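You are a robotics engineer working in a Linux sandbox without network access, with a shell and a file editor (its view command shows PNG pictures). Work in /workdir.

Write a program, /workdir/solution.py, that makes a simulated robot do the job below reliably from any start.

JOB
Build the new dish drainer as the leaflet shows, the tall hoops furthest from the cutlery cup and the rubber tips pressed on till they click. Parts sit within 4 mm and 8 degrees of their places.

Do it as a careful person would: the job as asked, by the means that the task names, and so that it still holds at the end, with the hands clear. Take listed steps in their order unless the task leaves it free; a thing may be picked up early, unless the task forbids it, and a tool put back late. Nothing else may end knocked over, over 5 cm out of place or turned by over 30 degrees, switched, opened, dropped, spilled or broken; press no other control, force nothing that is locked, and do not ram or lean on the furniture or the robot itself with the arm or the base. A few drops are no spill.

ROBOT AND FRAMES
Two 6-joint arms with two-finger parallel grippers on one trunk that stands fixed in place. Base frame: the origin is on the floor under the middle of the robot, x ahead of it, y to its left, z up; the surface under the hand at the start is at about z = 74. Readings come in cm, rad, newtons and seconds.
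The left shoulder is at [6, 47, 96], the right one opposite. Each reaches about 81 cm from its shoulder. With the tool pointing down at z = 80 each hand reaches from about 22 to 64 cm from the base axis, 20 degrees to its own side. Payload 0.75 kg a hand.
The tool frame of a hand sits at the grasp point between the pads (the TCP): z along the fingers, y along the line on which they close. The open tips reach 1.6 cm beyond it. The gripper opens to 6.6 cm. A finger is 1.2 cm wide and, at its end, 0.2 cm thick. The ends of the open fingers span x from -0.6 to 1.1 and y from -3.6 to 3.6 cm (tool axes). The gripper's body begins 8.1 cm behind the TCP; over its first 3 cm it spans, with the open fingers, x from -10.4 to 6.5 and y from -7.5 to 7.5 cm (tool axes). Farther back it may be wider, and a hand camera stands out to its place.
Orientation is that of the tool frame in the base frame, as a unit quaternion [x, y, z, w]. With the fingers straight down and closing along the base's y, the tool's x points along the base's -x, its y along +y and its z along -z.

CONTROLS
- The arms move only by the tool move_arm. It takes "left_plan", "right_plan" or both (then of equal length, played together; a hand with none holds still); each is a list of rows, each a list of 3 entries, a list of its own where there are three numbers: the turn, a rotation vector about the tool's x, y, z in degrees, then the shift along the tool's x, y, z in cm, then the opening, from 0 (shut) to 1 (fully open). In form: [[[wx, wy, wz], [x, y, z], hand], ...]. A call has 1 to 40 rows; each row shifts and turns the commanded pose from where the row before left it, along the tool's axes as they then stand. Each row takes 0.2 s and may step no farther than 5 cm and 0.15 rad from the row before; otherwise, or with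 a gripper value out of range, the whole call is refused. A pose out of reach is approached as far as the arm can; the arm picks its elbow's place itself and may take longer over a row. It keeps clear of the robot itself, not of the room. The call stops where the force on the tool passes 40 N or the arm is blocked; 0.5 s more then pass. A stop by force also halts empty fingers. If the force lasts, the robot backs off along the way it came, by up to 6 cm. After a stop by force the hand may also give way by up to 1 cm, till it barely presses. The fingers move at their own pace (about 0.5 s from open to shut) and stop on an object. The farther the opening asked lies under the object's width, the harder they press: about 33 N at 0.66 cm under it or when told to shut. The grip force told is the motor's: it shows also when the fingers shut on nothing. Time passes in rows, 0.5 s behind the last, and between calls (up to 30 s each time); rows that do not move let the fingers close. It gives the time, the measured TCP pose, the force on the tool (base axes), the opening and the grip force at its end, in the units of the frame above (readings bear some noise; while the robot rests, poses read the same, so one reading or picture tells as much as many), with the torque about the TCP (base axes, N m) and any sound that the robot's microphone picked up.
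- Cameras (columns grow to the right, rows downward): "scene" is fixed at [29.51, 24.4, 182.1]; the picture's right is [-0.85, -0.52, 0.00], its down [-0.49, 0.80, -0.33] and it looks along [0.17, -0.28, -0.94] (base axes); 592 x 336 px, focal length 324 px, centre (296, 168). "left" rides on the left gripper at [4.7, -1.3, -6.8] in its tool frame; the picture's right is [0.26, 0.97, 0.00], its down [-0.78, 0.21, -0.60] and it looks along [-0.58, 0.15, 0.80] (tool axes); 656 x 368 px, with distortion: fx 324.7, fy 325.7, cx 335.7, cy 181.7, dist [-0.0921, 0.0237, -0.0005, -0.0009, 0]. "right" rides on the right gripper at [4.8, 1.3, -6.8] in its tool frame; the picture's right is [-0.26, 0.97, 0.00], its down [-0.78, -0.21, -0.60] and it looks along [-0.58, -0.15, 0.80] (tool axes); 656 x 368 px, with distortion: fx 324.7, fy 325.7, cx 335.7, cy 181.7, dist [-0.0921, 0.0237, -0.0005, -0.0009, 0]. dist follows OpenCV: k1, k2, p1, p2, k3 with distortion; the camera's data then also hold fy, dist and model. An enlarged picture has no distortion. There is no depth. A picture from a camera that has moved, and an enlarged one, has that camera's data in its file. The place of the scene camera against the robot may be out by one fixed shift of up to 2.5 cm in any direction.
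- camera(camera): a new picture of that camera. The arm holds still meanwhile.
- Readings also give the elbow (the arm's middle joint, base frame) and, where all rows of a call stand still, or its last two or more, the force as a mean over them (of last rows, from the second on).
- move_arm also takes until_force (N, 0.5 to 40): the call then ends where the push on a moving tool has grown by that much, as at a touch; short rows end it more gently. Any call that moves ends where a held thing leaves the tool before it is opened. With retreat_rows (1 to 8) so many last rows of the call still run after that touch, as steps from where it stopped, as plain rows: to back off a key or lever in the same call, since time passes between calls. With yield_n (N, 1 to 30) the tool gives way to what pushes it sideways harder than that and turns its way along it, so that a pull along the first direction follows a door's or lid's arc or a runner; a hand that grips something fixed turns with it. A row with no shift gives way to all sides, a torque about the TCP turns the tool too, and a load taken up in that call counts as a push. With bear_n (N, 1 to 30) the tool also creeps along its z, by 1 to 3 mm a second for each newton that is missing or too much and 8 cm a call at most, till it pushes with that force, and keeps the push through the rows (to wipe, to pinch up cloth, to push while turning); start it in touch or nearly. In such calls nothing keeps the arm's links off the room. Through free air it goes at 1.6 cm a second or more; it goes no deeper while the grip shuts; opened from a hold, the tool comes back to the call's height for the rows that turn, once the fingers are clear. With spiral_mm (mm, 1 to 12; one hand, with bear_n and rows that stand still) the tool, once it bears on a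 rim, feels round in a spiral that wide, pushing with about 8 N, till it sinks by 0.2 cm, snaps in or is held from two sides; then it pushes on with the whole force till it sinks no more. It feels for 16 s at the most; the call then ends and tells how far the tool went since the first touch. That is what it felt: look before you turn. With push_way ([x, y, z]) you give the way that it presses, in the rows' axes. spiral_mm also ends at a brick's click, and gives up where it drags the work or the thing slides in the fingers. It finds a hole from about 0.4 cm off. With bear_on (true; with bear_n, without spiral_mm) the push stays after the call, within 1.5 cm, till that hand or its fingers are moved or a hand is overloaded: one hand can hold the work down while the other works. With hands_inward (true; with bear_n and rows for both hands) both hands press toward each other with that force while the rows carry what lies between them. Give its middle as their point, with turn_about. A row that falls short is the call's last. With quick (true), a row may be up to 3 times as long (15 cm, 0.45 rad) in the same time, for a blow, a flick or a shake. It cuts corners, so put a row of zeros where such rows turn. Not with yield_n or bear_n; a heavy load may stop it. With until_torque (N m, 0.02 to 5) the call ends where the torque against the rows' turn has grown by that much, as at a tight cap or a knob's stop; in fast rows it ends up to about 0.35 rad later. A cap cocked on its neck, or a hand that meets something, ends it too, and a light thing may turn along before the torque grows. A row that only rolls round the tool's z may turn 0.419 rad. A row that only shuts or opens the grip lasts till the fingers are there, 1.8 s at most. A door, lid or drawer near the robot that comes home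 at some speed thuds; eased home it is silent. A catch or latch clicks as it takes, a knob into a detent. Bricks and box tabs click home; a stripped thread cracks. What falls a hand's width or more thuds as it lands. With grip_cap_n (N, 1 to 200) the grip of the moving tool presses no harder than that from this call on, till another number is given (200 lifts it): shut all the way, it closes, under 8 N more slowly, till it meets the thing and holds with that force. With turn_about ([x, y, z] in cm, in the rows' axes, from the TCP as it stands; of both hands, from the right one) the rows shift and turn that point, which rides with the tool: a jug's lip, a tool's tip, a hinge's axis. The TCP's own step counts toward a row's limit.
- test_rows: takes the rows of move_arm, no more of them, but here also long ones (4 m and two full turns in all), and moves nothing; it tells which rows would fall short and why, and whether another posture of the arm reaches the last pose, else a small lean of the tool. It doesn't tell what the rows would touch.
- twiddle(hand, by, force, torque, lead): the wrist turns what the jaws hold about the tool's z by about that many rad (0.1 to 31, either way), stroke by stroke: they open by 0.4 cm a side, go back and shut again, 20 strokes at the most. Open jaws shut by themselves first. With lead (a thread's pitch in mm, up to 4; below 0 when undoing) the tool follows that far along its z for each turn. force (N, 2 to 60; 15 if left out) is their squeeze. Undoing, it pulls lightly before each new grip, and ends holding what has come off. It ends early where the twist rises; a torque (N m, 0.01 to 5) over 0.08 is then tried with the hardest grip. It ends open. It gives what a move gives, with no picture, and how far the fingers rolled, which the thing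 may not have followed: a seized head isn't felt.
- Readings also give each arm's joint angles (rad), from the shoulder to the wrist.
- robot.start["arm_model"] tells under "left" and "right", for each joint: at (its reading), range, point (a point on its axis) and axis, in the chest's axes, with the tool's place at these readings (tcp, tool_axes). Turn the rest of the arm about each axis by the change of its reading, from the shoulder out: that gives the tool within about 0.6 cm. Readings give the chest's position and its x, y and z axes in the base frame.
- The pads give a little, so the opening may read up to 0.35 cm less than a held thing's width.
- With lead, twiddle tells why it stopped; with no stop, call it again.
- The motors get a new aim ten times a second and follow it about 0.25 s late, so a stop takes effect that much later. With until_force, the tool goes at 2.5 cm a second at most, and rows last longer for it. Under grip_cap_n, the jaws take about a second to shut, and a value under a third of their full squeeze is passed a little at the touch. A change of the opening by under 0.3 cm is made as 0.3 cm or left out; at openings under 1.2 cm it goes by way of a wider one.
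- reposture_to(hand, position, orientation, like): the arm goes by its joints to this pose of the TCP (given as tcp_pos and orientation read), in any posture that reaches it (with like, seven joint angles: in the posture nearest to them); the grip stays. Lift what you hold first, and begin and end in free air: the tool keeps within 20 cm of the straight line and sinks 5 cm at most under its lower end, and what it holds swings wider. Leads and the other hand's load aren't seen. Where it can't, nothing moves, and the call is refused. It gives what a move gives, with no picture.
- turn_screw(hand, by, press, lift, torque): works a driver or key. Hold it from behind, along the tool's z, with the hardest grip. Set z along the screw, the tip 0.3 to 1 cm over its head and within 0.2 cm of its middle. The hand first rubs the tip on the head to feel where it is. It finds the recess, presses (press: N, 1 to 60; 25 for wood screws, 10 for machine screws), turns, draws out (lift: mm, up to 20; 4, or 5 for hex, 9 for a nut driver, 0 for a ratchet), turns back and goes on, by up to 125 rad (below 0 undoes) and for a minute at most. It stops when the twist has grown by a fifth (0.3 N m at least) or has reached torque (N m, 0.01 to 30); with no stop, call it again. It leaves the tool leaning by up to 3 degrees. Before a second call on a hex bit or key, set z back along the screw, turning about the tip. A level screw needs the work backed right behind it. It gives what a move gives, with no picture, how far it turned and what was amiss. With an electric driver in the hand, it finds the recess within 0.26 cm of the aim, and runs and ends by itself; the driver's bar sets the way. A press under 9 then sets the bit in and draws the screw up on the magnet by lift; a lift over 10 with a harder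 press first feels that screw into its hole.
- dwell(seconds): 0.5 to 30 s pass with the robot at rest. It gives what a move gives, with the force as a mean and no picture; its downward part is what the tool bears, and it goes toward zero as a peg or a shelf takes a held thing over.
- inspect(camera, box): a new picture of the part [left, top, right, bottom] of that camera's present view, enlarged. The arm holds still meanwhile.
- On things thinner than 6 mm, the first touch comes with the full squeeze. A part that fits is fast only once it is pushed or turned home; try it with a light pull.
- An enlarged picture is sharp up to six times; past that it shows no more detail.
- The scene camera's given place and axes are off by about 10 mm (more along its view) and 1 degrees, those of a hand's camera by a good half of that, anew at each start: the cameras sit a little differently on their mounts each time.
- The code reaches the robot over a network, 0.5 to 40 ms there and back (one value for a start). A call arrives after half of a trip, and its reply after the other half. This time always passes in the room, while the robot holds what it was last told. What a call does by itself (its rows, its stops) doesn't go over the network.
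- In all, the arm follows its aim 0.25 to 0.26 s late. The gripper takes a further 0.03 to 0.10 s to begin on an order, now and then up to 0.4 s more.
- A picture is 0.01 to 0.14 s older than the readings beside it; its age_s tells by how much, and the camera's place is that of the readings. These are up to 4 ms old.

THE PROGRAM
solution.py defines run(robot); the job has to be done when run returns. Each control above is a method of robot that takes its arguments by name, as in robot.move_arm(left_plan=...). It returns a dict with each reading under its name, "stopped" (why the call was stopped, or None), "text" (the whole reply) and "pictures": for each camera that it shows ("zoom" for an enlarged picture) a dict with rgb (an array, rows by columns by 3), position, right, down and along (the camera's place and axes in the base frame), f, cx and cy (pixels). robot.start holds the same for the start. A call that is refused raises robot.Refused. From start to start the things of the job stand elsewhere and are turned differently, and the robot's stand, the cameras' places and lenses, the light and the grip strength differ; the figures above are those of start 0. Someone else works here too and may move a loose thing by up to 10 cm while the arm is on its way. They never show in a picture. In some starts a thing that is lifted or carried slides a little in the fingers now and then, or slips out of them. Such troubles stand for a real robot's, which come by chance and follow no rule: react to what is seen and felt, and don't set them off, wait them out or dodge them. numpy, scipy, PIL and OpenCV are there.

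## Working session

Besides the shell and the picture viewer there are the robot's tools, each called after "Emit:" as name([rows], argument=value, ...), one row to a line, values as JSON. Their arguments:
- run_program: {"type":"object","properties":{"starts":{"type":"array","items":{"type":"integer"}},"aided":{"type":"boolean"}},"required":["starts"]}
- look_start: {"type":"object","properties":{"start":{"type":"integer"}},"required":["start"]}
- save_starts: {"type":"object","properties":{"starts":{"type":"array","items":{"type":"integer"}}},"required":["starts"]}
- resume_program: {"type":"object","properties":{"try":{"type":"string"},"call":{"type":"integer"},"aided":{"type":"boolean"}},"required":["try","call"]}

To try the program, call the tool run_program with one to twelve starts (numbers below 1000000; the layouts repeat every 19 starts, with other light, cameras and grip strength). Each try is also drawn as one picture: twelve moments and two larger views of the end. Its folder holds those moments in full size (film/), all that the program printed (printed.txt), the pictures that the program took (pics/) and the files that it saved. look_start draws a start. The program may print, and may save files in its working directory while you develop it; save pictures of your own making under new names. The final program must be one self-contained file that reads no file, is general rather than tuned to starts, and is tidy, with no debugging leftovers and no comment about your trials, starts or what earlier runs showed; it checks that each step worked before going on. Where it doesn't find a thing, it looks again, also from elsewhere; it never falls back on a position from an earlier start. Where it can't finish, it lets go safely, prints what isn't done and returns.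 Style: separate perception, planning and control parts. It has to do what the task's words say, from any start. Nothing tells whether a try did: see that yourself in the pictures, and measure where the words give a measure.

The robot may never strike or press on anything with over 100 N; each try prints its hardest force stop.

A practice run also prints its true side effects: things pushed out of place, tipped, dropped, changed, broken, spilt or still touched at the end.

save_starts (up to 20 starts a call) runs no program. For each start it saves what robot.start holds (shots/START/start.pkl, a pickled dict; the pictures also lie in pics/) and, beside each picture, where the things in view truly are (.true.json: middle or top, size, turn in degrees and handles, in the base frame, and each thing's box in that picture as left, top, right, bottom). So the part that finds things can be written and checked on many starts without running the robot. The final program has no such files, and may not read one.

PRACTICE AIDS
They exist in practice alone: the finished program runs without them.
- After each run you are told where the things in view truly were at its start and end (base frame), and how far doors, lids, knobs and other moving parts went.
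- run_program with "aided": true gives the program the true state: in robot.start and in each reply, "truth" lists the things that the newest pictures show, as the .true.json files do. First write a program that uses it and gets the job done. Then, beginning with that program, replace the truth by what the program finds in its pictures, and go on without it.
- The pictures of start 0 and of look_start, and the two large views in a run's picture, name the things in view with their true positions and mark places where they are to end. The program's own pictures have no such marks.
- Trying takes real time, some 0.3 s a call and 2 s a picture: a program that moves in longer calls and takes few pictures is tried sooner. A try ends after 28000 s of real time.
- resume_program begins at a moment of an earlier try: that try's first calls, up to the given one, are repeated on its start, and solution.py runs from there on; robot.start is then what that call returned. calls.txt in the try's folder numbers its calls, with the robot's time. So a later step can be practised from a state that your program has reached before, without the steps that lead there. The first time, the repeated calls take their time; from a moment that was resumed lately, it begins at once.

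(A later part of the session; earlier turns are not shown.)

```bash
cd /workdir; cat src/20_kit.py src/52_sights.py; cat dev/hook.py; cat dev/s_drop.py; cat dev/tips.py
```

```text
# ======================================================================================
# The kit. The deck's x runs along it toward the cup; each part has its origin at its foot.
# ======================================================================================
TABLE_Z = 74.0
TRAY_FLOOR, DECK_FLOOR = 0.4, 1.4
HOOP_PITCH, HOOP_SPAN, HANDLE_SPAN = 2.6, 9.0, 11.0
SOCKETS = np.array(
    [[-12.5 + HOOP_PITCH * i, -4.0 + s * HOOP_SPAN / 2, 2.9, 0.335, 0.7] for i in range(8) for s in (-1, 1)]
    + [[16.0 * end, s * HANDLE_SPAN / 2, 2.9, 0.335, 0.7] for end in (-1, 1) for s in (-1, 1)]
    + [[-10.98 + 7.495 * i, 8.18, 3.0, 0.75, 1.1] for i in range(3)])


def arch(span, height, corner):
    """The pieces of a wire bent into two legs and a bar."""
    side = [[span / 2, 0, 0]] + [[span / 2 - corner * (1 - np.cos(a)), 0, height - corner * (1 - np.sin(a))]
                                 for a in np.linspace(0, np.pi / 2, 5)]
    line = np.array(side + [[-x, y, z] for x, y, z in side[::-1]])
    return [("black", rod(a, b, 0.275)) for a, b in zip(line, line[1:])]


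# Turns: how many turns about its upright axis leave a part alike. Depth: how far it goes into its place.
# Stands: whether it may be set down on the table.
Kind = collections.namedtuple("Kind", "name turns depth stands body")
HANDLE = Kind("handle", 2, 1.6, False,
              Body(arch(HANDLE_SPAN, 5.15, 1.0) + [("beech", rod([-4.17, 0, 5.15], [4.17, 0, 5.15], 0.8, 24))]))
TALL_HOOP = Kind("tall hoop", 2, 1.6, False, Body(arch(HOOP_SPAN, 9.5, 2.0)))
LOW_HOOP = Kind("low hoop", 2, 1.6, False, Body(arch(HOOP_SPAN, 6.0, 2.0)))
POST = Kind("post", 24, 1.6, False, Body(
    [("beech", lathe([(0.68, 0), (0.68, 11.0)])), ("beech", lathe([(0.43, 11.0), (0.43, 12.05)]))], turned=True))
TIP = Kind("tip", 24, 1.1, True, Body([("teal", lathe([(0.93, 0), (0.93, 1.62), (0.62, 2.0)]))], turned=True))
DISH = Kind("sponge dish", 2, 0.9, True, Body([("black", tub([(6.95, 5.5, 0), (7.0, 5.6, 2.52)], 0.62))], hollow=True))
CUP = Kind("cup", 2, 1.2, True, Body([("black", tub([(10.95, 5.5, 0), (11.0, 5.6, 7.85)], 0.62))], hollow=True))
DIVIDER = Kind("divider", 2, 7.6, False, Body([("teal", np.vstack(
    [block((-x, -0.18, z), (x, 0.18, z)) for x, z in [(2.4, 0), (2.4, 7.65), (1.54, 9.62), (1.25, 9.82)]]))]))
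CUP_SEAT, DISH_SEAT = (11.03, -4.5), (11.03, 6.8)
# The near wall of the cup's frame, by which the deck can be taken.
LEDGE = Kind("deck", 2, 0.0, False, Body([("deck", block((-2.8, -0.16, 0), (2.8, 0.16, 1.2)))]))
LEDGE_PLACE = pose(None, [CUP_SEAT[0], CUP_SEAT[1] - 5.71, DECK_FLOOR])


def frame_walls(seat, length, top):
    half = np.array([3.18, length / 2])
    return [("deck", block((*(seat + low), DECK_FLOOR), (*(seat + high), top)))
            for side in (-1, 1) for way in np.eye(2)
            for low, high in [(-half * (1 - way) + side * way * (half - 0.33), half * (1 - way) + side * way * half)]]


DECK = Body([("deck", lathe([(r, DECK_FLOOR), (r, 3.0)], 12) + [u, v, 0]) for u, v, _, _, r in SOCKETS]
            + frame_walls(CUP_SEAT, 11.75, 2.6) + frame_walls(DISH_SEAT, 7.7, 2.25))
HOLES = Body([("hole", lathe([(r, z)]) + [u, v, 0]) for u, v, z, r, _ in SOCKETS])
DECK_PLATE = Body([("deck", block((-17.5, -12, 0), (17.5, 12, DECK_FLOOR)))])
LEAFLET = Body([("deck", np.vstack([block((-27, 14, 0), (27, 45, 0)), block((-27, 24, 32), (27, 45, 32))]))])

# Where the trays are looked for first: their middles against the deck, and what they should hold.
TRAYS = [((-34, -2.5), [HANDLE, TALL_HOOP, LOW_HOOP]), ((31, -2), [CUP, DISH, DIVIDER, POST, TIP])]


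def holder_height(kind):
    """How much of a part's foot is hidden by what keeps it upright on its tray."""
    return 0.0 if kind.stands else 1.7


class Seat:
    """The place of one part, on the deck or on the part in another seat."""

    def __init__(self, kind, position, turn=np.pi / 2, base=None):
        self.kind, self.base, self.relative = kind, base, pose(rot_z(turn), position)
        self.part = None


def leaflet_steps():
    """All seats, in the order in which they are filled."""
    handles = [Seat(HANDLE, [u, 0, DECK_FLOOR]) for u in SOCKETS[16:20:2, 0]]
    hoops = [Seat(TALL_HOOP if k < 4 else LOW_HOOP, [u, -4.0, DECK_FLOOR]) for k, u in enumerate(SOCKETS[:16:2, 0])]
    posts = [Seat(POST, [u, v, DECK_FLOOR]) for u, v in SOCKETS[[21, 20, 22], :2]]
    tips = [Seat(TIP, [0, 0, 11.0], base=post) for post in posts]
    dish, cup = Seat(DISH, [*DISH_SEAT, DECK_FLOOR]), Seat(CUP, [*CUP_SEAT, DECK_FLOOR])
    return [*handles, *hoops, *posts, *tips, dish, cup, Seat(DIVIDER, [0, 0, 0.3], base=cup)]
# ======================================================================================
# Planning: where to look from
# ======================================================================================
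class Sights:
    """Chooses the postures from which a hand's camera learns the most."""

    def __init__(self, world):
        self.world, self.random = world, np.random.default_rng(0)

    def _roomy(self, arm, tools):
        """The postures for those of these poses that are easily reached and roomy."""
        space, postures = Space(self.world, arm), arm.chain.reach(np.array(tools))
        postures = postures[(arm.chain.room(postures) > 0.08) & (abs(postures[:, 3]) < 2.2)]
        return (q for q in postures if space.roomy(q, arm.opening))

    def around(self, arm, target, distances, steepest, count, scatter=0.0):
        """Postures from which the camera is aimed at target, leaning no farther than steepest."""
        random = self.random
        for stretch in (1.0, 1.3):
            tools = [arm.camera.aimed(target + random.uniform(-scatter, scatter, 3) * [1, 1, 0],
                                      random.uniform(*distances) * stretch,
                                      bearing(random.uniform(-np.pi, np.pi), steepest * random.uniform() ** 0.6),
                                      random.normal(size=3)) for _ in range(20 * count)]
            yield from self._roomy(arm, tools)

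    def held_out(self, arm):
        """Postures, the nearest first, in which an arm shows what it holds to the other one's camera."""
        side, random = SIDE[arm.hand], self.random
        spot = [self.world.leaflet[0, 3] - 9, -4 * side, self.world.table + 27]
        tools = [pose(axes(bearing(side * random.uniform(0.7, 1.6), random.uniform(0.7, 1.2)), random.normal(size=3)), spot)
                 for _ in range(60)]
        return sorted(self._roomy(arm, tools), key=lambda q: travel_cost(arm.q, q))

    def _preview(self, arm, q, things):
        view = arm.camera.preview(q)
        view.blockers = self.world.robot_in_view(arm, q)
        return covered(view, things)

    def for_subject(self, arm, subject, things, known, steepest, may_stay):
        """Postures, the best first, each with what is known of the subject's pose after a look from there."""
        body, ranked = subject.body, []
        middle, distances = apply(subject.guess, body.middle), np.array([15, 27]) + min(body.size, 25) * 0.35
        postures = [arm.q] * may_stay + list(itertools.islice(self.around(arm, middle, distances, steepest, 30), 30))
        for q in postures:
            view = self._preview(arm, q, things)
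            slopes = Outline(view, body, subject.guess, subject.floor).slopes(subject.pivot)
            noise = (0.005 * np.linalg.norm(middle - view.pose[:3, 3])) ** 2 + len(slopes) * 0.015 ** 2
            after = known + slopes.T @ slopes / noise
            cost = np.log(doubt(subject, np.linalg.inv(after))) + 0.04 * travel_cost(arm.q, q) - 0.1 * np.log(len(slopes) + 1)
            if len(slopes) >= Fit.FEWEST / 2:
                ranked.append((cost, q, after))
        return [entry[1:] for entry in sorted(ranked, key=lambda entry: entry[0])]

    def for_region(self, arm, points, known):
        """Postures, the best first, each with how well these points are pinned down after a look from there."""
        things, ranked, size = self.world.things([DECK]), [], np.ptp(points, axis=0).max() / 2
        for q in itertools.islice(self.around(arm, points.mean(axis=0), (size + 14, size + 28), 0.9, 40, 0.45 * size), 40):
            view = self._preview(arm, q, things)
            pixels, depth = view.project(points), view.depth(points)
            near, material = lookup(view.cover, pixels).T
            seen = view.inside(pixels, 5) & (near > depth - 1) & (material != MATERIALS.index("robot"))
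            rays = unit(points - view.pose[:3, 3])
            after = known + (np.eye(3) - rays[:, :, None] * rays[:, None]) * (seen * np.minimum((size + 22) / depth, 1))[:, None, None]
            gain = np.mean(np.log(np.minimum(np.linalg.eigvalsh(after), 2) + 0.1))
            ranked.append((0.01 * travel_cost(arm.q, q) - gain, q, after))
        return [entry[1:] for entry in sorted(ranked, key=lambda entry: entry[0])]
# ---------------- development hook (never part of the final file) ----------------
import os, time, pickle, traceback, re, sys
np.set_printoptions(precision=2, suppress=True, linewidth=200)
_L = dict(depth=0, calls=0, clock=0.0, pic=0, t0=time.time(), truth={})
def LOG(*a):
    with open('log.txt', 'a') as f: print('%4d %4.0f ' % (_L['calls'], _L['clock']) + ' ' * _L['depth'], *a, file=f)
def _pz(T): return '[%.2f %.2f %.2f h%.0f l%.1f]' % (*T[:3, 3], np.degrees(heading(T)), np.degrees(lean(T)))
def _d(o):
    if isinstance(o, Part): return o.kind.name + _pz(o.pose)
    if isinstance(o, Arm): return o.hand
    if isinstance(o, Seat): return 'seat ' + o.kind.name
    if isinstance(o, Hold):
        g = o.grasp.frame
        return '%s(%.1f,%.1f,%.1f p%d l%d c%.1f)' % (o.arm.hand[0], *apply(g, [.15, 0, .6]), np.degrees(np.arccos(np.clip(-g[2, 2], -1, 1))), np.degrees(np.arcsin(min(1, abs(g[2, 1])))), o.cost)
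    if isinstance(o, Plan): return 'plan %.1f %s %s %s' % (o.cost, _d(o.first), o.way, _d(o.second)) if o.way else 'noplan'
    if isinstance(o, Fit): return 'fit q%.2f n%d v%d d%.3f step %s %s' % (o.quality, o.count, len(o.views), o.doubt, np.degrees(o.step[:3]).round(1), o.step[3:].round(2))
    if isinstance(o, (float, np.floating)): return '%.2f' % o
    if isinstance(o, (bool, np.bool_, int, str)): return str(o)
    if type(o) is tuple: return ' '.join(map(_d, o))
    return ''
class _Robot:
    def __init__(s, r): s.r = r; s.start = r.start; s.Refused = r.Refused
    def __getattr__(s, n):
        def call(**k):
            _L['calls'] += 1
            try: o = getattr(s.r, n)(**k)
            except s.Refused as e:
                LOG('REFUSED', n, str(e)[:200]); raise
            _L['clock'] = o.get('clock', _L['clock']); _L['last'] = o
            odd = [l for l in o['text'].split('\n') if l.strip() and not re.match(r'stops so far|(left|right)_|clock|chest|Picture|picture|(left|right) joints allow', l)]
            odd = [l for l in odd if l not in _L.setdefault('plain', set())]
            if n in ('camera', 'inspect'): odd = []
            if odd or o['stopped']: LOG('!!', n, o['stopped'], ' | '.join(odd)[:260], [o.get(h + '_joint angles') for h in HANDS] if o['stopped'] or 'leant' in o['text'] else '')
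            for t in o.get('truth') or []: _L['truth'].setdefault(t['name'], []).append(t)
            return o
        return call
def _draw(f):
    ims = []; k = 0
    for o in getattr(f, 'outlines', []):
        im = (255 * (o.view.rgb / 255.) ** .65).astype(np.uint8)
        for p in o.pixels:
            ok = f.matched[k] if hasattr(f, 'matched') and k < len(f.matched) else 0
            cv2.circle(im, tuple(int(round(a)) for a in p), 1, (0, 255, 0) if ok else (255, 0, 0), -1); k += 1
        ims.append(cv2.resize(im, (492, 276), interpolation=cv2.INTER_AREA))
    return ims
def _save(ims, name):
    if not ims: return ''
    os.makedirs('dbg', exist_ok=True); _L['pic'] += 1; n = '%03d_%s' % (_L['pic'], name)
    cv2.imwrite('dbg/' + n + '.jpg', np.hstack(ims)[:, :, ::-1], [cv2.IMWRITE_JPEG_QUALITY, 80]); return n
def _wrap(cls, name, pre=True):
    f = getattr(cls, name)
    def g(self, *a, **k):
        head = ' '.join(x for x in map(_d, a) if x)
        if pre: LOG('>', name, head)
        _L['depth'] += 1; _L['fit'] = None
        try: r = f(self, *a, **k)
        except Trouble as e:
            _L['depth'] -= 1; LOG('X', name, e, _fitinfo(name, True)); raise
        _L['depth'] -= 1
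        after = ' '.join(_d(x) for x in a if isinstance(x, Part))
        if isinstance(r, Fit): _L['fit'] = r
        info = _fitinfo(name, r is None and name == 'measure')
        if not pre: LOG('=', name, head if not after else after, '->', _d(r) if not isinstance(r, Fit) else '', info)
        return r
    setattr(cls, name, g)
def _fitinfo(name, bad):
    f = _L.get('fit'); _L['fit'] = None
    if f is None or name not in ('measure', 'glance'): return ''
    if bad or f.quality < CFG.get('keep', 0.5):
        pickle.dump((f.views, f.subject), open('fit_%03d.pkl' % (_L['pic'] + 1), 'wb'))
    return _d(f) + ' ' + _save(_draw(f), name)
_fi = Fit.__init__
def _fi2(s, *a, **k): _fi(s, *a, **k); _L['fit'] = s
Fit.__init__ = _fi2
for c, names in [(Handler, 'pick hand_over set_down insert draw_deck put_away'), (Inspector, 'calibrate'), (Job, 'survey recover find_anew check')]:
    for n in names.split(): _wrap(c, n)
for c, names in [(Inspector, 'measure glance deck _deck_anew in_hand at_rest near_hand'), (Job, 'choose'), (Arm, 'settle'), (Handler, '_line_up _lower _press _tip_in'), (Mover, 'park')]:
    for n in names.split(): _wrap(c, n, False)
_lw = Handler._lower
def _lw2(s, part, goal):
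    r = _lw(s, part, goal)
    if not r and CFG.get('diag'):
        try:
            told = apply(part.pose, part.body.feet) - apply(goal, part.body.feet)
            f = s.inspector._held(part)
            if f:
                seen = apply(f.pose, part.body.feet) - apply(goal, part.body.feet)
                LOG('DIAG told', told[[0, -1]].round(2).tolist(), 'seen', seen[[0, -1]].round(2).tolist(), 'lean %.1f %.1f' % (np.degrees(lean(part.pose)), np.degrees(lean(f.pose))))
            o = s.world.other(part.holder); v = o.camera.zoom(apply(goal, block(part.body.low - 1, np.r_[part.body.high[:2] + 1, 3])), o.q)
            LOG(_save([(255 * (v.rgb / 255.) ** .55).astype(np.uint8)], 'feet'))
        except Trouble as e: LOG('DIAG failed', e)
    return r
Handler._lower = _lw2
_ti = Handler._line_up
def _ti2(s, part, goal):
    if part.body.hollow: LOG('CORNER', goal[:2, 2].round(2))
    return _ti(s, part, goal)
Handler._line_up = _ti2
_gl = Arm.glide
def _gl2(s, tool, speed=6.0, *a):
    _gl(s, tool, speed, *a)
    if speed in (2, 2.4) and CFG.get('slow'): LOG('slow miss', (s.tool - tool)[:3, 3].round(2), 'turn %.1f' % np.degrees(gap(s.tool, tool)[1]))
Arm.glide = _gl2
_ho = Sights.held_out
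def _ho2(s, arm):
    r = _ho(s, arm); LOG('HELD OUT', len(r)); return r
Sights.held_out = _ho2
_se = Job.seated
def _se2(s, seat):
    if seat.base and not seat.base.part: return _se(s, seat)
    p = seat.part; g = s.world.seat_pose(seat); r = inverse(g) @ p.pose
    if getattr(p, '_shown', None) is p.relative: return _se(s, seat)
    p._shown = p.relative
    LOG('SEATED', p.kind.name, (apply(r, p.body.middle) - p.body.middle).round(2), 'lean %.1f' % np.degrees(lean(r)), 'turn %.1f' % np.degrees(wrapped(heading(r), np.pi)) if p.kind.turns == 2 else '')
    return _se(s, seat)
Job.seated = _se2
_sj = Arm.set_jaws
def _sj2(s, o):
    _sj(s, o)
    if o == 0: LOG('gripped', s.hand, s.opening)
Arm.set_jaws = _sj2
_be = Arm.bear
def _be2(s, q, f, *a):
    _be(s, q, f, *a)
    if f: LOG('bear', f, 'off', (s.tool[:3, 3] - s.chain.tool(q)[:3, 3]).round(2), 'F', s.reply[s.hand + '_contact_force'], 'turn %.1f' % np.degrees(gap(s.tool, s.chain.tool(q))[1]))
Arm.bear = _be2
_ca = Calibration.add
def _ca2(s, v, m):
    r = _ca(s, v, m); _L.setdefault('cal', []).append(int(r)); _L['calobj'] = s; return r
Calibration.add = _ca2
_sf = Search.find
def _sf2(s, kind, most, things, upright):
    r = _sf(s, kind, most, things, upright)
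    ims = []
    for v in s.views:
        im = (255 * (v.rgb / 255.) ** .65).astype(np.uint8)
        for T in r:
            for _, px in hulls(v, kind.body, T): cv2.polylines(im, [px.round().astype(np.int32)], True, (0, 255, 0))
        ims.append(cv2.resize(im, (492, 276), interpolation=cv2.INTER_AREA))
    bad = len(r) < most
    if (bad or not upright) and CFG.get('keepsearch'): pickle.dump((s.views, s.low, kind.name, things), open('search_%03d.pkl' % (_L['pic'] + 1), 'wb'))
    LOG('find', kind.name, len(r), 'of', most, *map(_pz, r), _save(ims, 'find') if bad or not upright else '')
    return r
Search.find = _sf2
class _Stop(BaseException): pass
class _P(pickle.Pickler):
    def persistent_id(s, o):
        if isinstance(o, _Robot): return 'robot'
        for k, v in globals().items():
            if o is v and isinstance(v, (Kind, Body)): return k
        if isinstance(o, Body):
            for k, v in globals().items():
                if isinstance(v, Kind) and v.body is o: return k + '.body'
        if isinstance(o, type) and o.__name__ in globals() and globals()[o.__name__] is o and o.__module__ == __name__: return o.__name__
class _U(pickle.Unpickler):
    def persistent_load(s, k): return _L['robot'] if k == 'robot' else eval(k)
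class pickle_:
    loads = staticmethod(pickle.loads)
    @staticmethod
    def dump(o, f): _P(f).dump(o); f.close()
_pk = pickle; pickle = pickle_
_ch = Job.choose
def _ch2(s, seat):
    k = s.seats.index(seat)
    if k >= CFG.get('stop', 99): raise _Stop()
    if k != _L.get('seat'):
        _L['seat'] = k
        if k == 0 and 'calobj' in _L:
            LOG('cal', ''.join(map(str, _L['cal'])), 'table %.2f' % s.world.table, _pz(s.world.deck), *[np.degrees(a.chain.error[:6]).round(1) for a in s.world.arms.values()])
        os.makedirs('state', exist_ok=True); pickle.dump(s, open('state/%02d_%d.pkl' % (k, _L['calls']), 'wb'))
        LOG('==== seat', k, seat.kind.name, 'real %.0f' % (time.time() - _L['t0']))
    return _ch(s, seat)
Job.choose = _ch2
_fo = Arm.follow
def _fo2(s, path, *a, **k):
    q0, t0 = s.q, s.trim.copy(); _fo(s, path, *a, **k)
    _L.setdefault('moves', []).append((s.hand, len(path), k.get('learn', 0), q0, path[-1], s.aim, s.q, s.way.copy(), t0, s.chain.load(s.q), s.chain.jacobian(s.q)))
Arm.follow = _fo2
_print = print
def print(*a, **k):
    if 'file' in k: return _print(*a, **k)
    LOG('PRINT', *a)
    if CFG.get('print'): _print(*a)
_run = run
def run(robot):
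    robot = _L['robot'] = _Robot(robot)
    try:
        if CFG.get('state'):
            job = _U(open(CFG['state'], 'rb')).load(); _L['calls'] = int(CFG['state'].split('_')[-1][:-4])
            if 'script' in CFG: CFG['script'](job)
            else: job.complete(); job.leave()
        elif 'script' in CFG: CFG['script'](Job(robot))
        else: _run(robot)
    except _Stop: pass
    except Exception:
        LOG(traceback.format_exc()); _print(traceback.format_exc()[-300:])
    pickle.dump(_L.get('moves'), open('moves.pkl', 'wb'))
    import resource; LOG('END real %.0f cpu %.0f mb %.0f' % (time.time() - _L['t0'], time.process_time(), resource.getrusage(0).ru_maxrss / 1024))
_N = int(os.getcwd().split('start')[-1]); _R = np.random.default_rng(_N + CFG.get('seed', 0))
_pl = Arm._play
def _pl2(s, rows):
    d = _L.get('drop')
    if d and d[0] is s and s.gripped:
        if d[1] < len(rows):
            k = d[1]; _L['drop'] = None
            if k: _pl(s, rows[:k])
            LOG('DROP at', s.tool[:3, 3].round(1))
            z = [0, 0, 0]; wide = min((s.gripped + 1.0) / 6.6, 1)
            s.robot.move_arm(**{s.hand + '_plan': [[z, z, wide]] * 4})
            s.robot.move_arm(**{s.hand + '_plan': [[z, z, 0.0]] * 2})
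            s.read(s.robot.dwell(seconds=0.5)); s.way[:], s.aim, s.in_step = 0, s.q, False
            raise Trouble('injected drop')
        d[1] -= len(rows)
    _pl(s, rows)
Arm._play = _pl2
_gr = Handler._grip
def _gr2(s, arm, part, grasp):
    _gr(s, arm, part, grasp)
    if not part.holder and _L.get('seat') in _L['todo']:
        _L['todo'].remove(_L['seat']); _L['drop'] = [arm, int(_R.integers(4, 26))]
Handler._grip = _gr2
def _script(job):
    w = job.world; job.park(); job.inspector.calibrate(); job.survey()
    real, _L['todo'] = CFG['cases'][_N]; _L['todo'] = list(_L['todo'])
    job.seats = job.seats[:max(real) + 1]
    for k, seat in enumerate(job.seats):
        if k not in real:
            p = Part(w, seat.kind, w.seat_pose(seat)); w.parts.append(p); p.pass_to(None, seat=seat); seat.part = p
    extra = collections.Counter(p.kind for p in w.parts) 
    Job.missing = lambda s: extra - collections.Counter(p.kind for p in w.parts)
    try: job.build(); print('built')
    except Trouble as e: print('gave up', e)
    job.leave()
CFG['script'] = _script
import re,glob,sys
for f in sorted(sum([glob.glob('/workdir/runs/%s*/log.txt'%r) for r in sys.argv[1:]],[])):
    L=open(f).read().split('\n'); post=None; rec=None; out=[]
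    num=lambda s:[float(x) for x in re.findall(r'-?\d+\.?\d*',s)]
    for l in L:
        if 'at_rest post[' in l: post=num(l.split('[')[1])
        if '> insert tip' in l: rec=dict(h=l.split('seat tip ')[1].split('(')[0]+l.split(' p')[-1][:2],b=[],q=[])
        if rec is None: continue
        if '= measure' in l and 'fit' in l: m=re.search(r'q(\S+) n\d+ v(\d) d(\S+)',l); rec['q'].append('%s/%s/%s'%(m[1][1:],m[2],m[3][2:]))
        if 'in_hand tip[' in l: rec['l']=num(l.split('[')[1])[4]
        if '_line_up tip' in l: rec['m']=l.split('->')[1].strip()
        if 'bear' in l: v=num(l.split('bear')[1]); rec['b'].append('%d:%.2f(%.1f)'%(v[0],v[3],(v[1]**2+v[2]**2)**.5))
        if 'heard: snap' in l: rec['b'].append('*')
        if '_press' in l:
            z=num(l.split('[')[1])[2]-post[2]-11 if '[' in l else 9
            print(f.split('/')[3][:3],f.split('/')[3][9:],rec['h'],*rec['q'],'l',rec.get('l'),'m',rec.get('m'),*rec['b'],'OK' if 'True' in l else 'FAIL %.2f'%z); rec=None
```

```bash
cd /workdir; python3 dev/tips.py 031 036 038 | cut -c1-200
```

```text
031 19 r30 .51/2/050 .74/5/097 l 0.6 m 0.03 * 6:0.55(0.3) OK
031 19 r39 .79/2/046 .39/3/226 .81/4/070 l 0.9 m 0.05 6:0.55(0.1) * 10:0.10(0.1) OK
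031 19 r19 .62/2/046 .77/5/104 l 1.6 m 0.05 * 6:0.60(0.3) OK
031 20 l50 .79/2/063 .27/3/182 .67/5/068 l 5.9 m 0.06 6:0.56(0.2) * 10:0.18(0.1) OK
031 20 l40 .72/2/050 .39/3/101 .70/4/066 l 1.7 m 0.05 6:0.68(0.2) * 10:0.30(0.1) OK
031 20 r50 .44/2/058 .33/3/137 .76/4/064 l 0.5 m 0.05 6:0.30(0.1) * 10:-0.14(0.0) OK
031 21 l39 .79/2/048 .52/5/213 .77/5/073 l 1.0 m 0.03 * 6:0.08(0.1) OK
031 21 l0  .59/2/053 .72/4/065 l 2.0 m 0.03 * 6:0.07(0.2) OK
031 21 r39 .72/2/045 .70/4/066 l 1.2 m 0.05 6:0.39(0.2) * 10:0.00(0.1) OK
031 22 r30 .68/2/066 .80/3/070 l 5.5 m 0.06 6:0.56(0.3) * 10:0.18(0.1) OK
031 22 r40 .64/2/067 .74/5/066 l 0.1 m 0.05 * 6:0.18(0.1) OK
031 22 r10 .48/2/051 .84/5/091 l 1.6 m 0.05 6:0.57(0.2) * 10:0.17(0.1) OK
031 25 l40 .63/2/060 .56/5/107 l 3.4 m 0.07 6:0.76(0.3) * 10:0.35(0.1) OK
031 25 l30 .71/2/047 .00/3/065 l 1.3 m 0.04 * 6:0.25(0.1) OK
031 25 r49 .72/2/042 .43/3/220 .85/5/073 l 0.8 m 0.04 6:0.43(0.1) * 10:0.02(0.0) OK
031 26 l29 .79/2/055 .56/5/095 l 5.6 m 0.08 6:0.80(0.3) 10:0.69(0.3) * 14:0.32(0.1) OK
031 26 l20 .72/2/063 .98/4/059 l 1.6 m 0.09 6:0.43(0.2) * 10:0.00(0.2) OK
031 26 r50 .76/2/046 .40/3/110 .76/3/068 l 2.5 m 0.06 6:0.51(0.1) * 10:0.04(0.2) OK
031 27 r40 .42/2/063 .43/5/183 .78/4/070 l 0.9 m 0.03 6:0.45(0.1) * 10:0.04(0.1) OK
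031 27 l30 .57/2/049 .32/3/218 .79/5/073 l 0.8 m 0.08 6:0.58(0.2) * 10:0.11(0.1) OK
031 27 r30 .68/2/050 .68/5/070 l 0.5 m 0.08 * 6:0.55(0.3) OK
031 28 r30 .71/2/044 .35/3/132 .95/4/068 l 1.2 m 0.02 6:0.34(0.2) * 10:-0.05(0.1) OK
031 28 r40 .65/2/049 .44/3/096 .77/3/068 l 2.4 m 0.08 6:0.41(0.1) * 10:0.01(0.0) OK
031 28 r20 .56/2/059 .43/3/156 .75/5/073 l 1.8 m 0.03 6:0.45(0.1) * 10:0.06(0.0) OK
036 67 r20 .42/2/057 .85/5/087 l 3.9 m 0.02 * 6:0.27(0.2) OK
036 67 r40 .60/2/054 .74/3/116 l 11.0 m 0.09 6:0.37(0.1) 10:0.31(0.2) 14:0.30(0.3) 18:0.16(0.4) FAIL 0.16
036 67 r51 .78/2/058 .78/5/071 l 3.3 m 0.05 6:0.55(0.2) * 10:0.09(0.1) OK
036 67 r9  .54/2/056 .62/5/102 l 0.7 m 0.05 * 6:0.45(0.2) OK
036 68 r49 .50/2/050 .00/3/054 l 0.2 m 0.03 6:0.44(0.1) * 10:0.01(0.1) OK
036 68 l30 .72/2/060 .81/5/071 l 3.0 m 0.02 * 6:0.49(0.3) OK
036 68 r40 .58/2/054 .51/3/237 .86/5/069 l 1.7 m 0.07 6:0.48(0.2) * 10:0.07(0.1) OK
036 69 r39 .74/2/048 .50/3/141 .01/3/062 l 3.2 m 0.03 6:0.50(0.2) * 10:0.06(0.3) OK
036 69 r50 .75/2/050 .49/5/097 l 2.2 m 0.06 * 6:0.48(0.1) OK
036 69 r19 .63/2/046 .72/5/108 l 15.0 m None FAIL 9.00
036 69 r20 .38/2/063 .64/5/101 l 0.7 m 0.02 * 6:0.39(0.2) OK
036 70 r49 .67/2/049 .44/5/147 .94/3/059 l 2.2 m 0.10 6:0.57(0.1) * 10:0.15(0.1) OK
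036 70 l20 .68/2/067 .92/5/070 l 0.4 m 0.06 6:0.43(0.2) * 10:0.03(0.2) OK
036 70 r39 .78/2/044 .60/5/110 l 1.8 m 0.06 FAIL 1.48
036 70 r41 .76/2/043 .41/5/103 l 9.8 m 0.05 FAIL 1.38
036 70 r51 .64/2/046 .62/5/084 l 7.1 m 0.05 6:0.58(0.3) 10:0.50(0.1) 14:0.44(0.1) 18:0.41(0.2) * 22:0.06(0.4) OK
036 71 r50 .52/2/068 .62/5/100 l 3.5 m 0.01 * 6:0.56(0.2) OK
036 71 l30 .60/2/049 .98/3/062 l 0.6 m 0.03 * 6:0.35(0.2) OK
036 71 r40 .65/2/047 .48/3/187 .78/5/065 l 1.1 m 0.07 6:0.52(0.3) * 10:0.08(0.2) OK
036 73 r40 .48/2/058 .39/3/243 .03/3/065 l 1.3 m 0.03 6:0.40(0.1) * 10:0.02(0.1) OK
036 73 r50 .66/2/063 .63/5/087 l 1.9 m 0.04 6:0.51(0.1) * 10:0.01(0.1) OK
036 73 r30 .36/2/065 .91/5/101 l 0.5 m 0.03 * 6:0.34(0.2) OK
036 74 r19 .70/2/060 .65/5/128 .01/5/082 l 0.3 m 0.06 6:0.48(0.3) * 10:0.09(0.2) OK
036 74 r30 .47/2/059 .92/5/073 l 1.0 m 0.15 6:0.66(0.2) * 10:0.23(0.1) OK
036 74 r10 .65/2/052 .88/5/104 l 3.5 m 0.07 6:0.84(0.4) FAIL 0.85
036 74 r9  .00/4/089 .70/5/078 l 1.0 m 0.09 FAIL 1.97
038 100 r30 .71/2/051 .72/5/103 l 1.1 m 0.07 * 6:0.43(0.3) OK
038 100 r39 .60/2/051 .77/5/083 l 1.9 m 0.08 FAIL 1.32
038 100 r41 .42/2/055 .67/5/095 l 1.5 m 0.03 FAIL 1.33
038 102 l49 .78/2/040 .59/5/186 .88/5/071 l 2.1 m 0.02 6:1.20(0.4) 10:1.15(0.3) 14:1.14(0.3) 18:1.04(0.3) 22:0.99(0.3) FAIL 1.18
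038 102 l50 .79/2/047 .66/5/089 l 1.1 m 0.04 6:1.18(0.3) 10:1.15(0.4) 14:-3.88(1.4) FAIL 0.90
038 102 l51 .43/3/060 .69/5/071 l 5.5 m 0.07 FAIL 1.41
038 102 l30 .70/2/044 .33/3/232 .67/5/074 l 14.1 m 0.01 FAIL 1.54
038 102 l41 .77/2/051 .55/5/112 l 2.6 m 0.18 FAIL 2.03
038 102 l43 .79/2/046 .43/5/120 .74/3/068 l 2.6 m 0.09 FAIL 1.49
038 102 l44 .65/2/053 .43/3/121 .70/4/064 l 4.3 m 0.02 FAIL 1.41
038 102 l40 .74/2/051 .44/3/127 .61/5/065 l 4.5 m 0.02 FAIL 1.52
038 102 l38 .73/2/049 .44/5/077 l 18.8 m None FAIL 9.00
038 102 l29 .77/2/049 .75/5/113 l 4.1 m 0.07 FAIL 2.04
038 102 l50 .76/2/046 .37/3/265 .64/5/087 l 22.0 m 0.06 FAIL 1.53
038 102 l33 .77/2/056 .27/3/294 .71/5/077 l 8.8 m 0.06 FAIL 1.39
038 102 l42 .69/2/049 .18/3/306 .65/5/071 l 5.0 m 0.10 FAIL 1.65
038 104 r30 .61/2/055 .46/3/089 .93/5/068 l 1.8 m 0.06 6:0.46(0.2) * 10:0.07(0.1) OK
038 104 r39 .55/2/051 .44/5/115 l 1.7 m 0.06 * 6:0.45(0.1) OK
038 104 r19 .55/2/056 .48/5/151 .90/5/086 l 1.2 m 0.04 6:0.54(0.2) * 10:0.09(0.0) OK
038 91 l50 .77/2/059 .47/3/137 .70/5/123 l 0.7 m 0.07 6:0.49(0.1) * 10:0.10(0.0) OK
038 91 l40 .55/3/049 .43/3/181 .89/5/070 l 1.4 m 0.08 6:0.46(0.2) * 10:0.04(0.1) OK
038 91 r50 .42/2/051 .42/5/087 l 0.8 m 0.03 6:0.59(0.2) * 10:0.16(0.0) OK
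038 93 r20 .65/2/057 .77/5/099 l 1.5 m 0.04 * 6:0.42(0.2) OK
038 93 r30 .63/2/047 .88/5/079 l 1.0 m 0.05 * 6:0.35(0.2) OK
038 93 r10 .79/2/042 .67/5/094 l 6.3 m 0.05 6:0.95(0.3) 10:0.83(0.5) * 14:0.48(0.4) OK
038 94 r40 .65/2/052 .67/5/093 l 3.1 m 0.08 6:1.16(0.5) 10:1.04(0.4) 14:0.40(0.1) * 18:-0.09(0.1) OK
038 94 r50 .65/2/051 .77/3/065 l 1.2 m 0.05 6:0.46(0.2) * 10:0.02(0.1) OK
038 94 r19 .78/2/044 .04/3/064 l 1.1 m 0.11 6:0.35(0.2) * 10:0.02(0.0) OK
038 96 l50 .69/2/068 .44/5/088 l 5.1 m 0.09 6:0.44(0.1) * 10:0.07(0.1) OK
038 96 l40 .64/2/044 .44/5/094 l 13.9 m 0.01 6:0.70(0.2) 10:0.65(0.2) 14:0.49(0.2) * 18:-0.47(0.5) OK
038 96 r50 .74/2/040 .54/5/095 l 1.1 m 0.06 6:0.44(0.1) * 10:-0.02(0.0) OK
038 99 r40 .68/2/047 .76/5/081 l 1.8 m 0.06 * 6:0.51(0.2) OK
038 99 l20 .54/2/069 .69/5/081 l 1.3 m 0.11 * 6:0.15(0.1) OK
038 99 r30 .64/2/045 .77/5/073 l 16.9 m None FAIL 9.00
038 99 r30 .68/2/050 .67/5/094 l 2.6 m 0.03 FAIL 1.30
038 99 r32 .68/2/047 .70/5/071 l 18.5 m None FAIL 9.00
038 99 r29 .73/2/052 .58/5/107 l 1.8 m 0.06 FAIL 1.25
```

```bash
cd /workdir; cat src/54_grasps.py src/40_view.py
```

```text
# ======================================================================================
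# Planning: grasps
# ======================================================================================
STAND_OFF = 4.5


class Grasp:
    """A tool pose in a part's frame. Risk rates how surely it holds, skew how badly it suits putting the part in."""

    def __init__(self, kind, frame, width, risk=0.0, skew=0.0):
        self.kind, self.frame, self.width, self.risk, self.skew = kind, frame, width, risk, skew
        self.opening = min(width + 1.25, FULL_OPENING)

    def moved(self, frame):
        """The same grasp, taken as sound, at another pose in the part's frame."""
        grasp = Grasp(self.kind, frame, self.width, self.risk, self.skew)
        grasp.fits = True
        return grasp

    def hand(self, hand, back=0.0):
        frame = backed(self.frame, back)
        return [(palm_body(hand), frame), (finger_body(self.opening), frame)]

    def fits(self):
        """Whether the open hand gets there without touching the part."""
        return all(body.clearance(frame, self.kind.body.cloud, 1.0) > 0.25
                   for hand, back in [("left", 0), ("right", 0), ("left", STAND_OFF / 2)] for body, frame in self.hand(hand, back))


def pinches(kind, point, outward, along, width, pitches, leans=(0,), risk=0.0, depths=(0.4, 1.0)):
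    """Grasps of this point that come from outward, leaned about along and pitched toward it by these degrees."""
    for leaned, pitch, flip, depth in itertools.product(np.radians(leans), np.radians(pitches), (1, -1), depths):
        closing = cross(along, outward)
        turn = rotation(along * leaned) @ rotation(-closing * pitch) @ axes(-outward, flip * closing)
        slant = np.arccos(np.clip(-turn[2, 2], -1, 1))
        yield Grasp(kind, pose(turn, point) @ pose(None, [-0.15, 0, -depth]), width, risk + 0.5 * (depth - 0.4),
                    0.6 * slant ** 2 + 3 * turn[2, 1] ** 2 + 0.12 * np.hypot(*point[:2]))


@functools.cache
def grasps(kind):
    """All grasps of a kind of part, but for those that its turns give."""
    top, wire, wide = kind.body.high[2], 0.55, range(-60, 61, 15)
    leans, flat = (-30, -15, 0, 15, 30), (-90, -60, 60, 90)
    if kind in (TALL_HOOP, LOW_HOOP):
        bar, slope = top - wire / 2, unit([1, 0, 1])
        sites = [([x, 0, bar], Z, X, wire, wide, leans) for x in (0, 1.2, 2.3)]
        sites += [([2.5, 0, bar - 2] + 2 * slope, slope, cross(Y, slope), wire, range(-45, 46, 15), (0,), 0.2),
                  ([4.5, 0, bar - 3], X, Z, wire, range(-45, 46, 15), (0,), 0.3)]
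        sites += [(*site, wire, (-40, -20, 0, 20, 40), flat, 0.5, (1.4,)) for site in [([0, 0, bar], Z, X), ([4.5, 0, bar - 3.5], X, Z)]]
    elif kind is HANDLE:
        sites = [([x, 0, top - 0.8], Z, X, 1.6, wide, leans) for x in (0, 1.6, 3.1)]
        sites += [([x, 0, top - 0.8], Z, X, 1.6, (-40, -20, 0, 20, 40), flat, 0.3, (1.1,)) for x in (0, 2.5)]
    elif kind is POST:
        sites = [([0, 0, z], X, Z, 1.36, range(-45, 91, 15), (0,), 0.0, (0.4, 1.15)) for z in (10.2, 8.5, 6.3, 3.8)]
    elif kind is TIP:
        sites = [([0, 0, 1.15], X, Z, 1.86, range(-60, 91, 10), (0,), 0.0, (0.9, 1.15))]
    elif kind is LEDGE:
        sites = [([0, 0, top], Z, X, 0.33, range(-45, 46, 15), (0,), 0.0, (0.85,))]
    elif kind is DIVIDER:
        sites = [([x, 0, top - 0.9], Z, X, 0.36, range(-75, 76, 15)) for x in (0, 0.8)]
        sites += [([1.5, 0, z], X, Z, 0.36, range(-45, 46, 15), (0,), 0.2) for z in (2.0, 5.5)]
        sites += [([0, 0, z], Y, Z, 4.8, range(-45, 46, 15), (0,), 0.6, (1.5,)) for z in (3.0, 5.0)]
    else:
        x, y, z = kind.body.high - [0.15, 0.15, 0.6]
        fine, depths = range(-60, 61, 5 if kind is DISH else 15), (1.2,) if kind is DISH else (0.3, 1.0)
        sites = [([share * x, 0, z], Z, X, 2 * y + 0.3, fine, (0,), 0.0, depths) for share in (0, 0.3, 0.6)]
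        sites += [([x, share * y, z], Z, Y, 0.3, fine, (0,), 0.3, depths) for share in (-0.55, 0, 0.55)]
        sites += [([share * x, y, z], Z, X, 0.3, fine, (0,), 0.3, depths) for share in (-0.55, 0, 0.55)]
    return [grasp for site in sites for grasp in pinches(kind, *site)]


@functools.cache
def grasps_when_fallen(kind):
    """All grasps of a kind of part, with those that suit it when it lies on its side or upside down."""
    top, slight, flat = kind.body.high[2], (-40, -20, 0, 20, 40), [*range(-135, -44, 15), *range(45, 136, 15)]
    if kind in (TALL_HOOP, LOW_HOOP):
        places = [([x, 0, top - 0.275], Z, X) for x in (0, 2)] + [([4.5, 0, z], X, Z) for z in (1.2, top - 2.8)]
        sites = [(*place, 0.55, slight, flat, 0.5, (1.4,)) for place in places]
    elif kind is HANDLE:
        sites = [([x, 0, top - 0.8], Z, X, 1.6, slight, flat, 0.3, (1.1,)) for x in (0, 3)]
        sites += [([5.5, 0, 1.5], X, Z, 0.55, slight, flat, 0.8, (1.4,))]
    elif kind is POST:
        sites = [([0, 0, z], X, Z, 1.36, range(-60, 61, 15), (0,), 0.2, (1.35,)) for z in (10.2, 8.5, 6.3, 3.8, 1.2)]
    elif kind is TIP:
        sites = [([0, 0, 1.0], X, Z, 1.86, range(-90, 91, 10), (0,), 0.2, (1.15, 1.35))]
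    elif kind is DIVIDER:
        sites = [([0, 0, z], Y, Z, 4.8, range(-30, 31, 15), (0,), 0.7, (1.55,)) for z in (1.2, 7.0)]
    else:
        length, width = 2 * kind.body.high[:2]
        sites = [([x, 0, 0.8], -Z, X, width, range(-45, 46, 15), (0,), 0.5, (0.6,)) for x in (0, length / 3)]
        sites += [([length / 2 - 0.8, 0, top / 2], X, Z, width, range(-45, 46, 15), (0,), 0.5, (0.6,))]
    return grasps(kind) + [grasp for site in sites for grasp in pinches(kind, *site)]


def turns(kind):
    return np.array([pose(rot_z(2 * np.pi * k / kind.turns)) for k in range(kind.turns)])


def hands_apart(first, second, hand):
    """How far two hands stay from each other while a part goes from the first grasp, of this hand, to the second."""
    least = 1.5
    for back, other_back in [(0, 0), (0, STAND_OFF / 2), (STAND_OFF / 2, 0), (0, STAND_OFF), (STAND_OFF, 0)]:
        for (body, frame), extra in zip(first.hand(hand, back), (0.6, 0.0)):
            points = np.vstack([apply(at, other.cloud) for other, at in second.hand(OTHER[hand], other_back)])
            least = body.clearance(frame, points, least + extra) - extra
            if least < 0:
                return least
    return least


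# An arm with a grasp on a part that has the pose frame.
Hold = collections.namedtuple("Hold", "cost arm grasp frame")


class Stances:
    """The ways in which one arm can grip a part at one pose, or let it go there. Slack is granted to a grasp once taken."""

    def __init__(self, space, choices, frame, slack=0.0):
        kind, chain, self.tightest = choices[0].kind, space.arm.chain, 0.15 - slack
        self.space, self.choices, self.frames, self.holds = space, choices, frame @ turns(kind), {}
        tools = self.frames @ np.array([grasp.frame for grasp in choices])[:, None]
        stops = np.array([tools] * 6)
        for stop, (back, rise) in zip(stops, [(0, 0), (0.5, 0), (1, 0), (0, 3), (0, kind.depth + 6), (1, 5)]):
            stop[..., :3, 3] += rise * Z - back * STAND_OFF * tools[..., :3, 2]
        self.postures = chain.reach(stops)
        room = chain.room(self.postures).min(axis=0)
        lowest = (tools[..., 2, :3] @ finger_body(2.0).corners.T).min(axis=-1) + tools[..., 2, 3]
        usable = ((room > 0.01 - 0.15 * slack) & (abs(self.postures - self.postures[0]).max(axis=(0, -1)) < 0.9 + slack)
                  & (lowest > apply(frame, kind.body.corners)[:, 2].min() - 0.1 - 2 * slack))
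        self.strain = np.where(usable, 3 * np.maximum(0.25 - room, 0) + 0.06 * self.postures[0, ..., 3] ** 2, np.inf)
        self.least = self.strain.min(axis=1)

    def hold(self, index):
        """The best hold with this one of the grasps; its cost is infinite if there is none."""
        if index not in self.holds:
            grasp = self.choices[index]
            best = Hold(np.inf, self.space.arm, grasp, None)
            for turn in np.argsort(self.strain[index]):
                if self.strain[index, turn] > best.cost - 0.2 or np.isinf(self.strain[index, turn]) or not grasp.fits:
                    break
                clearance = 0.9
                for q in self.postures[:4, index, turn]:
                    clearance = self.space.clearance(q, grasp.opening, clearance) if clearance > self.tightest else -1.0
                cost = self.strain[index, turn] + 4 * (0.9 - clearance) ** 2
                if clearance > self.tightest and cost < best.cost:
                    best = Hold(cost, self.space.arm, grasp, self.frames[turn])
            self.holds[index] = best
        return self.holds[index]


class InAir:
    """Like Stances, for a part in the air: there the arm is free to use any of these grasps."""

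    def __init__(self, arm, choices, frame=None):
        self.arm, self.choices, self.frame, self.least = arm, choices, frame, np.zeros(len(choices))

    def hold(self, index):
        return Hold(0.0 if self.choices[index].fits else np.inf, self.arm, self.choices[index], self.frame)
# ======================================================================================
# Perception: pictures and cameras
# ======================================================================================
# For each material: the mix of the colours' logarithms in which it stands out from what lies around it.
TONES = {"black": (-0.5, -0.5, -0.5), "beech": (2.4, 0.0, -3.0), "teal": (-2.0, 2.0, 0.0), "hole": (-0.8, -0.8, -0.8)}
MATERIALS = [*TONES, "deck", "robot"]
# The share of each material's outline that can be expected to show: beech is much like the table, and teal mirrors it.
SHOWING = np.array([1.0, 0.55, 0.88, 1.0])


class View:
    """A picture with its lens, and the joint readings of the hand that took it."""

    def __init__(self, picture, hand, q):
        self.hand, self.q = hand, q
        self.rgb = np.asarray(picture["rgb"])
        self.gray = self.rgb.astype(np.float32).mean(axis=2)
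        self.size = np.array(self.gray.shape[::-1])
        self.focal = np.array([picture["f"], picture.get("fy") or picture["f"]], float)
        self.centre = np.array([picture["cx"], picture["cy"]]) - 0.5
        self.dist = None if picture.get("dist") is None else np.array(picture["dist"], float)
        self.pose, self.blockers, self.cover = None, [], None
        self.tones = {}

    def tone(self, material):
        if material not in self.tones:
            colours = np.log(cv2.GaussianBlur(self.rgb.astype(np.float32), (0, 0), 0.7) + 12)
            self.tones[material] = colours @ np.float32(TONES[material])
        return self.tones[material]

    def project(self, points, camera=None):
        """Pixels of these points; those beside or behind the camera land far outside."""
        camera = self.pose if camera is None else camera
        local = (np.asarray(points, float) - camera[:3, 3]) @ camera[:3, :3]
        depth = np.maximum(local[..., 2], 1e-3)
        x, y = local[..., 0] / depth, local[..., 1] / depth
        if self.dist is not None:
            k1, k2, p1, p2, _ = self.dist
            r = np.minimum(x * x + y * y, 3.0)
            scale = 1 + k1 * r + k2 * r * r
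            x, y = (x * (scale + 2 * p1 * np.clip(y, -2, 2)) + p2 * (r + 2 * np.minimum(x * x, 3)),
                    y * (scale + 2 * p2 * np.clip(x, -2, 2)) + p1 * (r + 2 * np.minimum(y * y, 3)))
        return np.clip(np.stack([x, y], axis=-1) * self.focal + self.centre, -9999, 9999)

    def depth(self, points):
        return (points - self.pose[:3, 3]) @ self.pose[:3, 2]

    def inside(self, pixels, border=0.0):
        return np.all((pixels >= border) & (pixels <= self.size - 1 - border), axis=-1)


def sample(image, pixels):
    """The image's values at these pixels."""
    flat = pixels.reshape(-1, 2).astype(np.float32)
    padded = np.zeros((-(-max(len(flat), 1) // 1024) * 1024, 2), np.float32)
    padded[:len(flat)] = flat
    values = cv2.remap(image, padded.reshape(-1, 1024, 2), None, cv2.INTER_LINEAR, borderMode=cv2.BORDER_REPLICATE)
    return values.reshape((-1,) + image.shape[2:])[:len(flat)].reshape(pixels.shape[:-1] + image.shape[2:])


def camera_pose(picture):
    u, _, v = np.linalg.svd(np.column_stack([picture["right"], picture["down"], picture["along"]]))
    return pose(u @ v, picture["position"])


def tool_reading(reply, hand):
    return pose(Rotation.from_quat(reply[hand + "_orientation"]).as_matrix(), reply[hand + "_tcp_pos"])


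def joint_reading(reply, hand, chain):
    """The joint angles, sharpened by the finer reading of the tool's pose."""
    q = np.delete(reply[hand + "_joint angles"], 2)
    told, at = tool_reading(reply, hand), chain.forward(q)
    miss = np.r_[told[:3, 3] - at[:3, 3], rotation_vector(told[:3, :3] @ at[:3, :3].T)]
    weight = np.array([1 / 0.012] * 3 + [1 / 0.0008] * 3)
    rows = np.vstack([chain.jacobian(q) * weight[:, None], np.eye(6) / 0.0007])
    return q + np.linalg.lstsq(rows, np.r_[miss * weight, np.zeros(6)], rcond=None)[0]


class HandCamera:
    """Takes the pictures of one hand's camera and knows how it sits on the tool."""

    def __init__(self, robot, hand, chain):
        self.robot, self.hand, self.chain = robot, hand, chain
        picture = robot.start["pictures"][hand]
        q = joint_reading(robot.start, hand, chain)
        self.told_mount = inverse(chain.forward(q)) @ camera_pose(picture)
        self.error = np.zeros(6)
        self.lens = View(picture, hand, q)

    @property
    def mount(self):
        return nudged(self.told_mount, self.error)

    def place(self, view):
        view.pose = self.chain.tool(view.q) @ self.mount
        return view

    def _view(self, picture):
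        q = self.chain.solve(camera_pose(picture) @ inverse(self.told_mount))
        return self.place(View(picture, self.hand, q))

    def preview(self, q):
        """A view without a picture of its own, as from readings q."""
        view = copy.copy(self.lens)
        view.q = q
        return self.place(view)

    def whole(self):
        return self._view(self.robot.camera(camera=self.hand)["pictures"][self.hand])

    def zoom(self, points, q, margin=8.0):
        """An enlarged picture that takes in these points, with the arm at readings q."""
        size = self.lens.size
        pixels = np.clip(self.lens.project(points, self.chain.tool(q) @ self.mount), 0, size)
        low, high = pixels.min(axis=0) - margin, pixels.max(axis=0) + margin
        span = size * np.clip(np.max((high - low) / size), 1 / 6, 1)
        corner = np.clip((low + high - span) / 2, 0, size - span)
        box = [int(round(value)) for value in np.r_[corner, corner + span]]
        return self._view(self.robot.inspect(camera=self.hand, box=box)["pictures"]["zoom"])

    def aimed(self, target, distance, direction, up, pixel=(330, 80)):
        """The tool pose from which target shows at this pixel, seen along direction, the camera on its up side."""
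        mount = self.mount
        ray = mount[:3, :3] @ unit(np.r_[(pixel - self.lens.centre) / self.lens.focal, 1])
        turn = axes(direction, cross(direction, up)) @ axes(ray, cross(ray, X)).T
        return pose(turn, target - distance * unit(direction) - turn @ mount[:3, 3])
```

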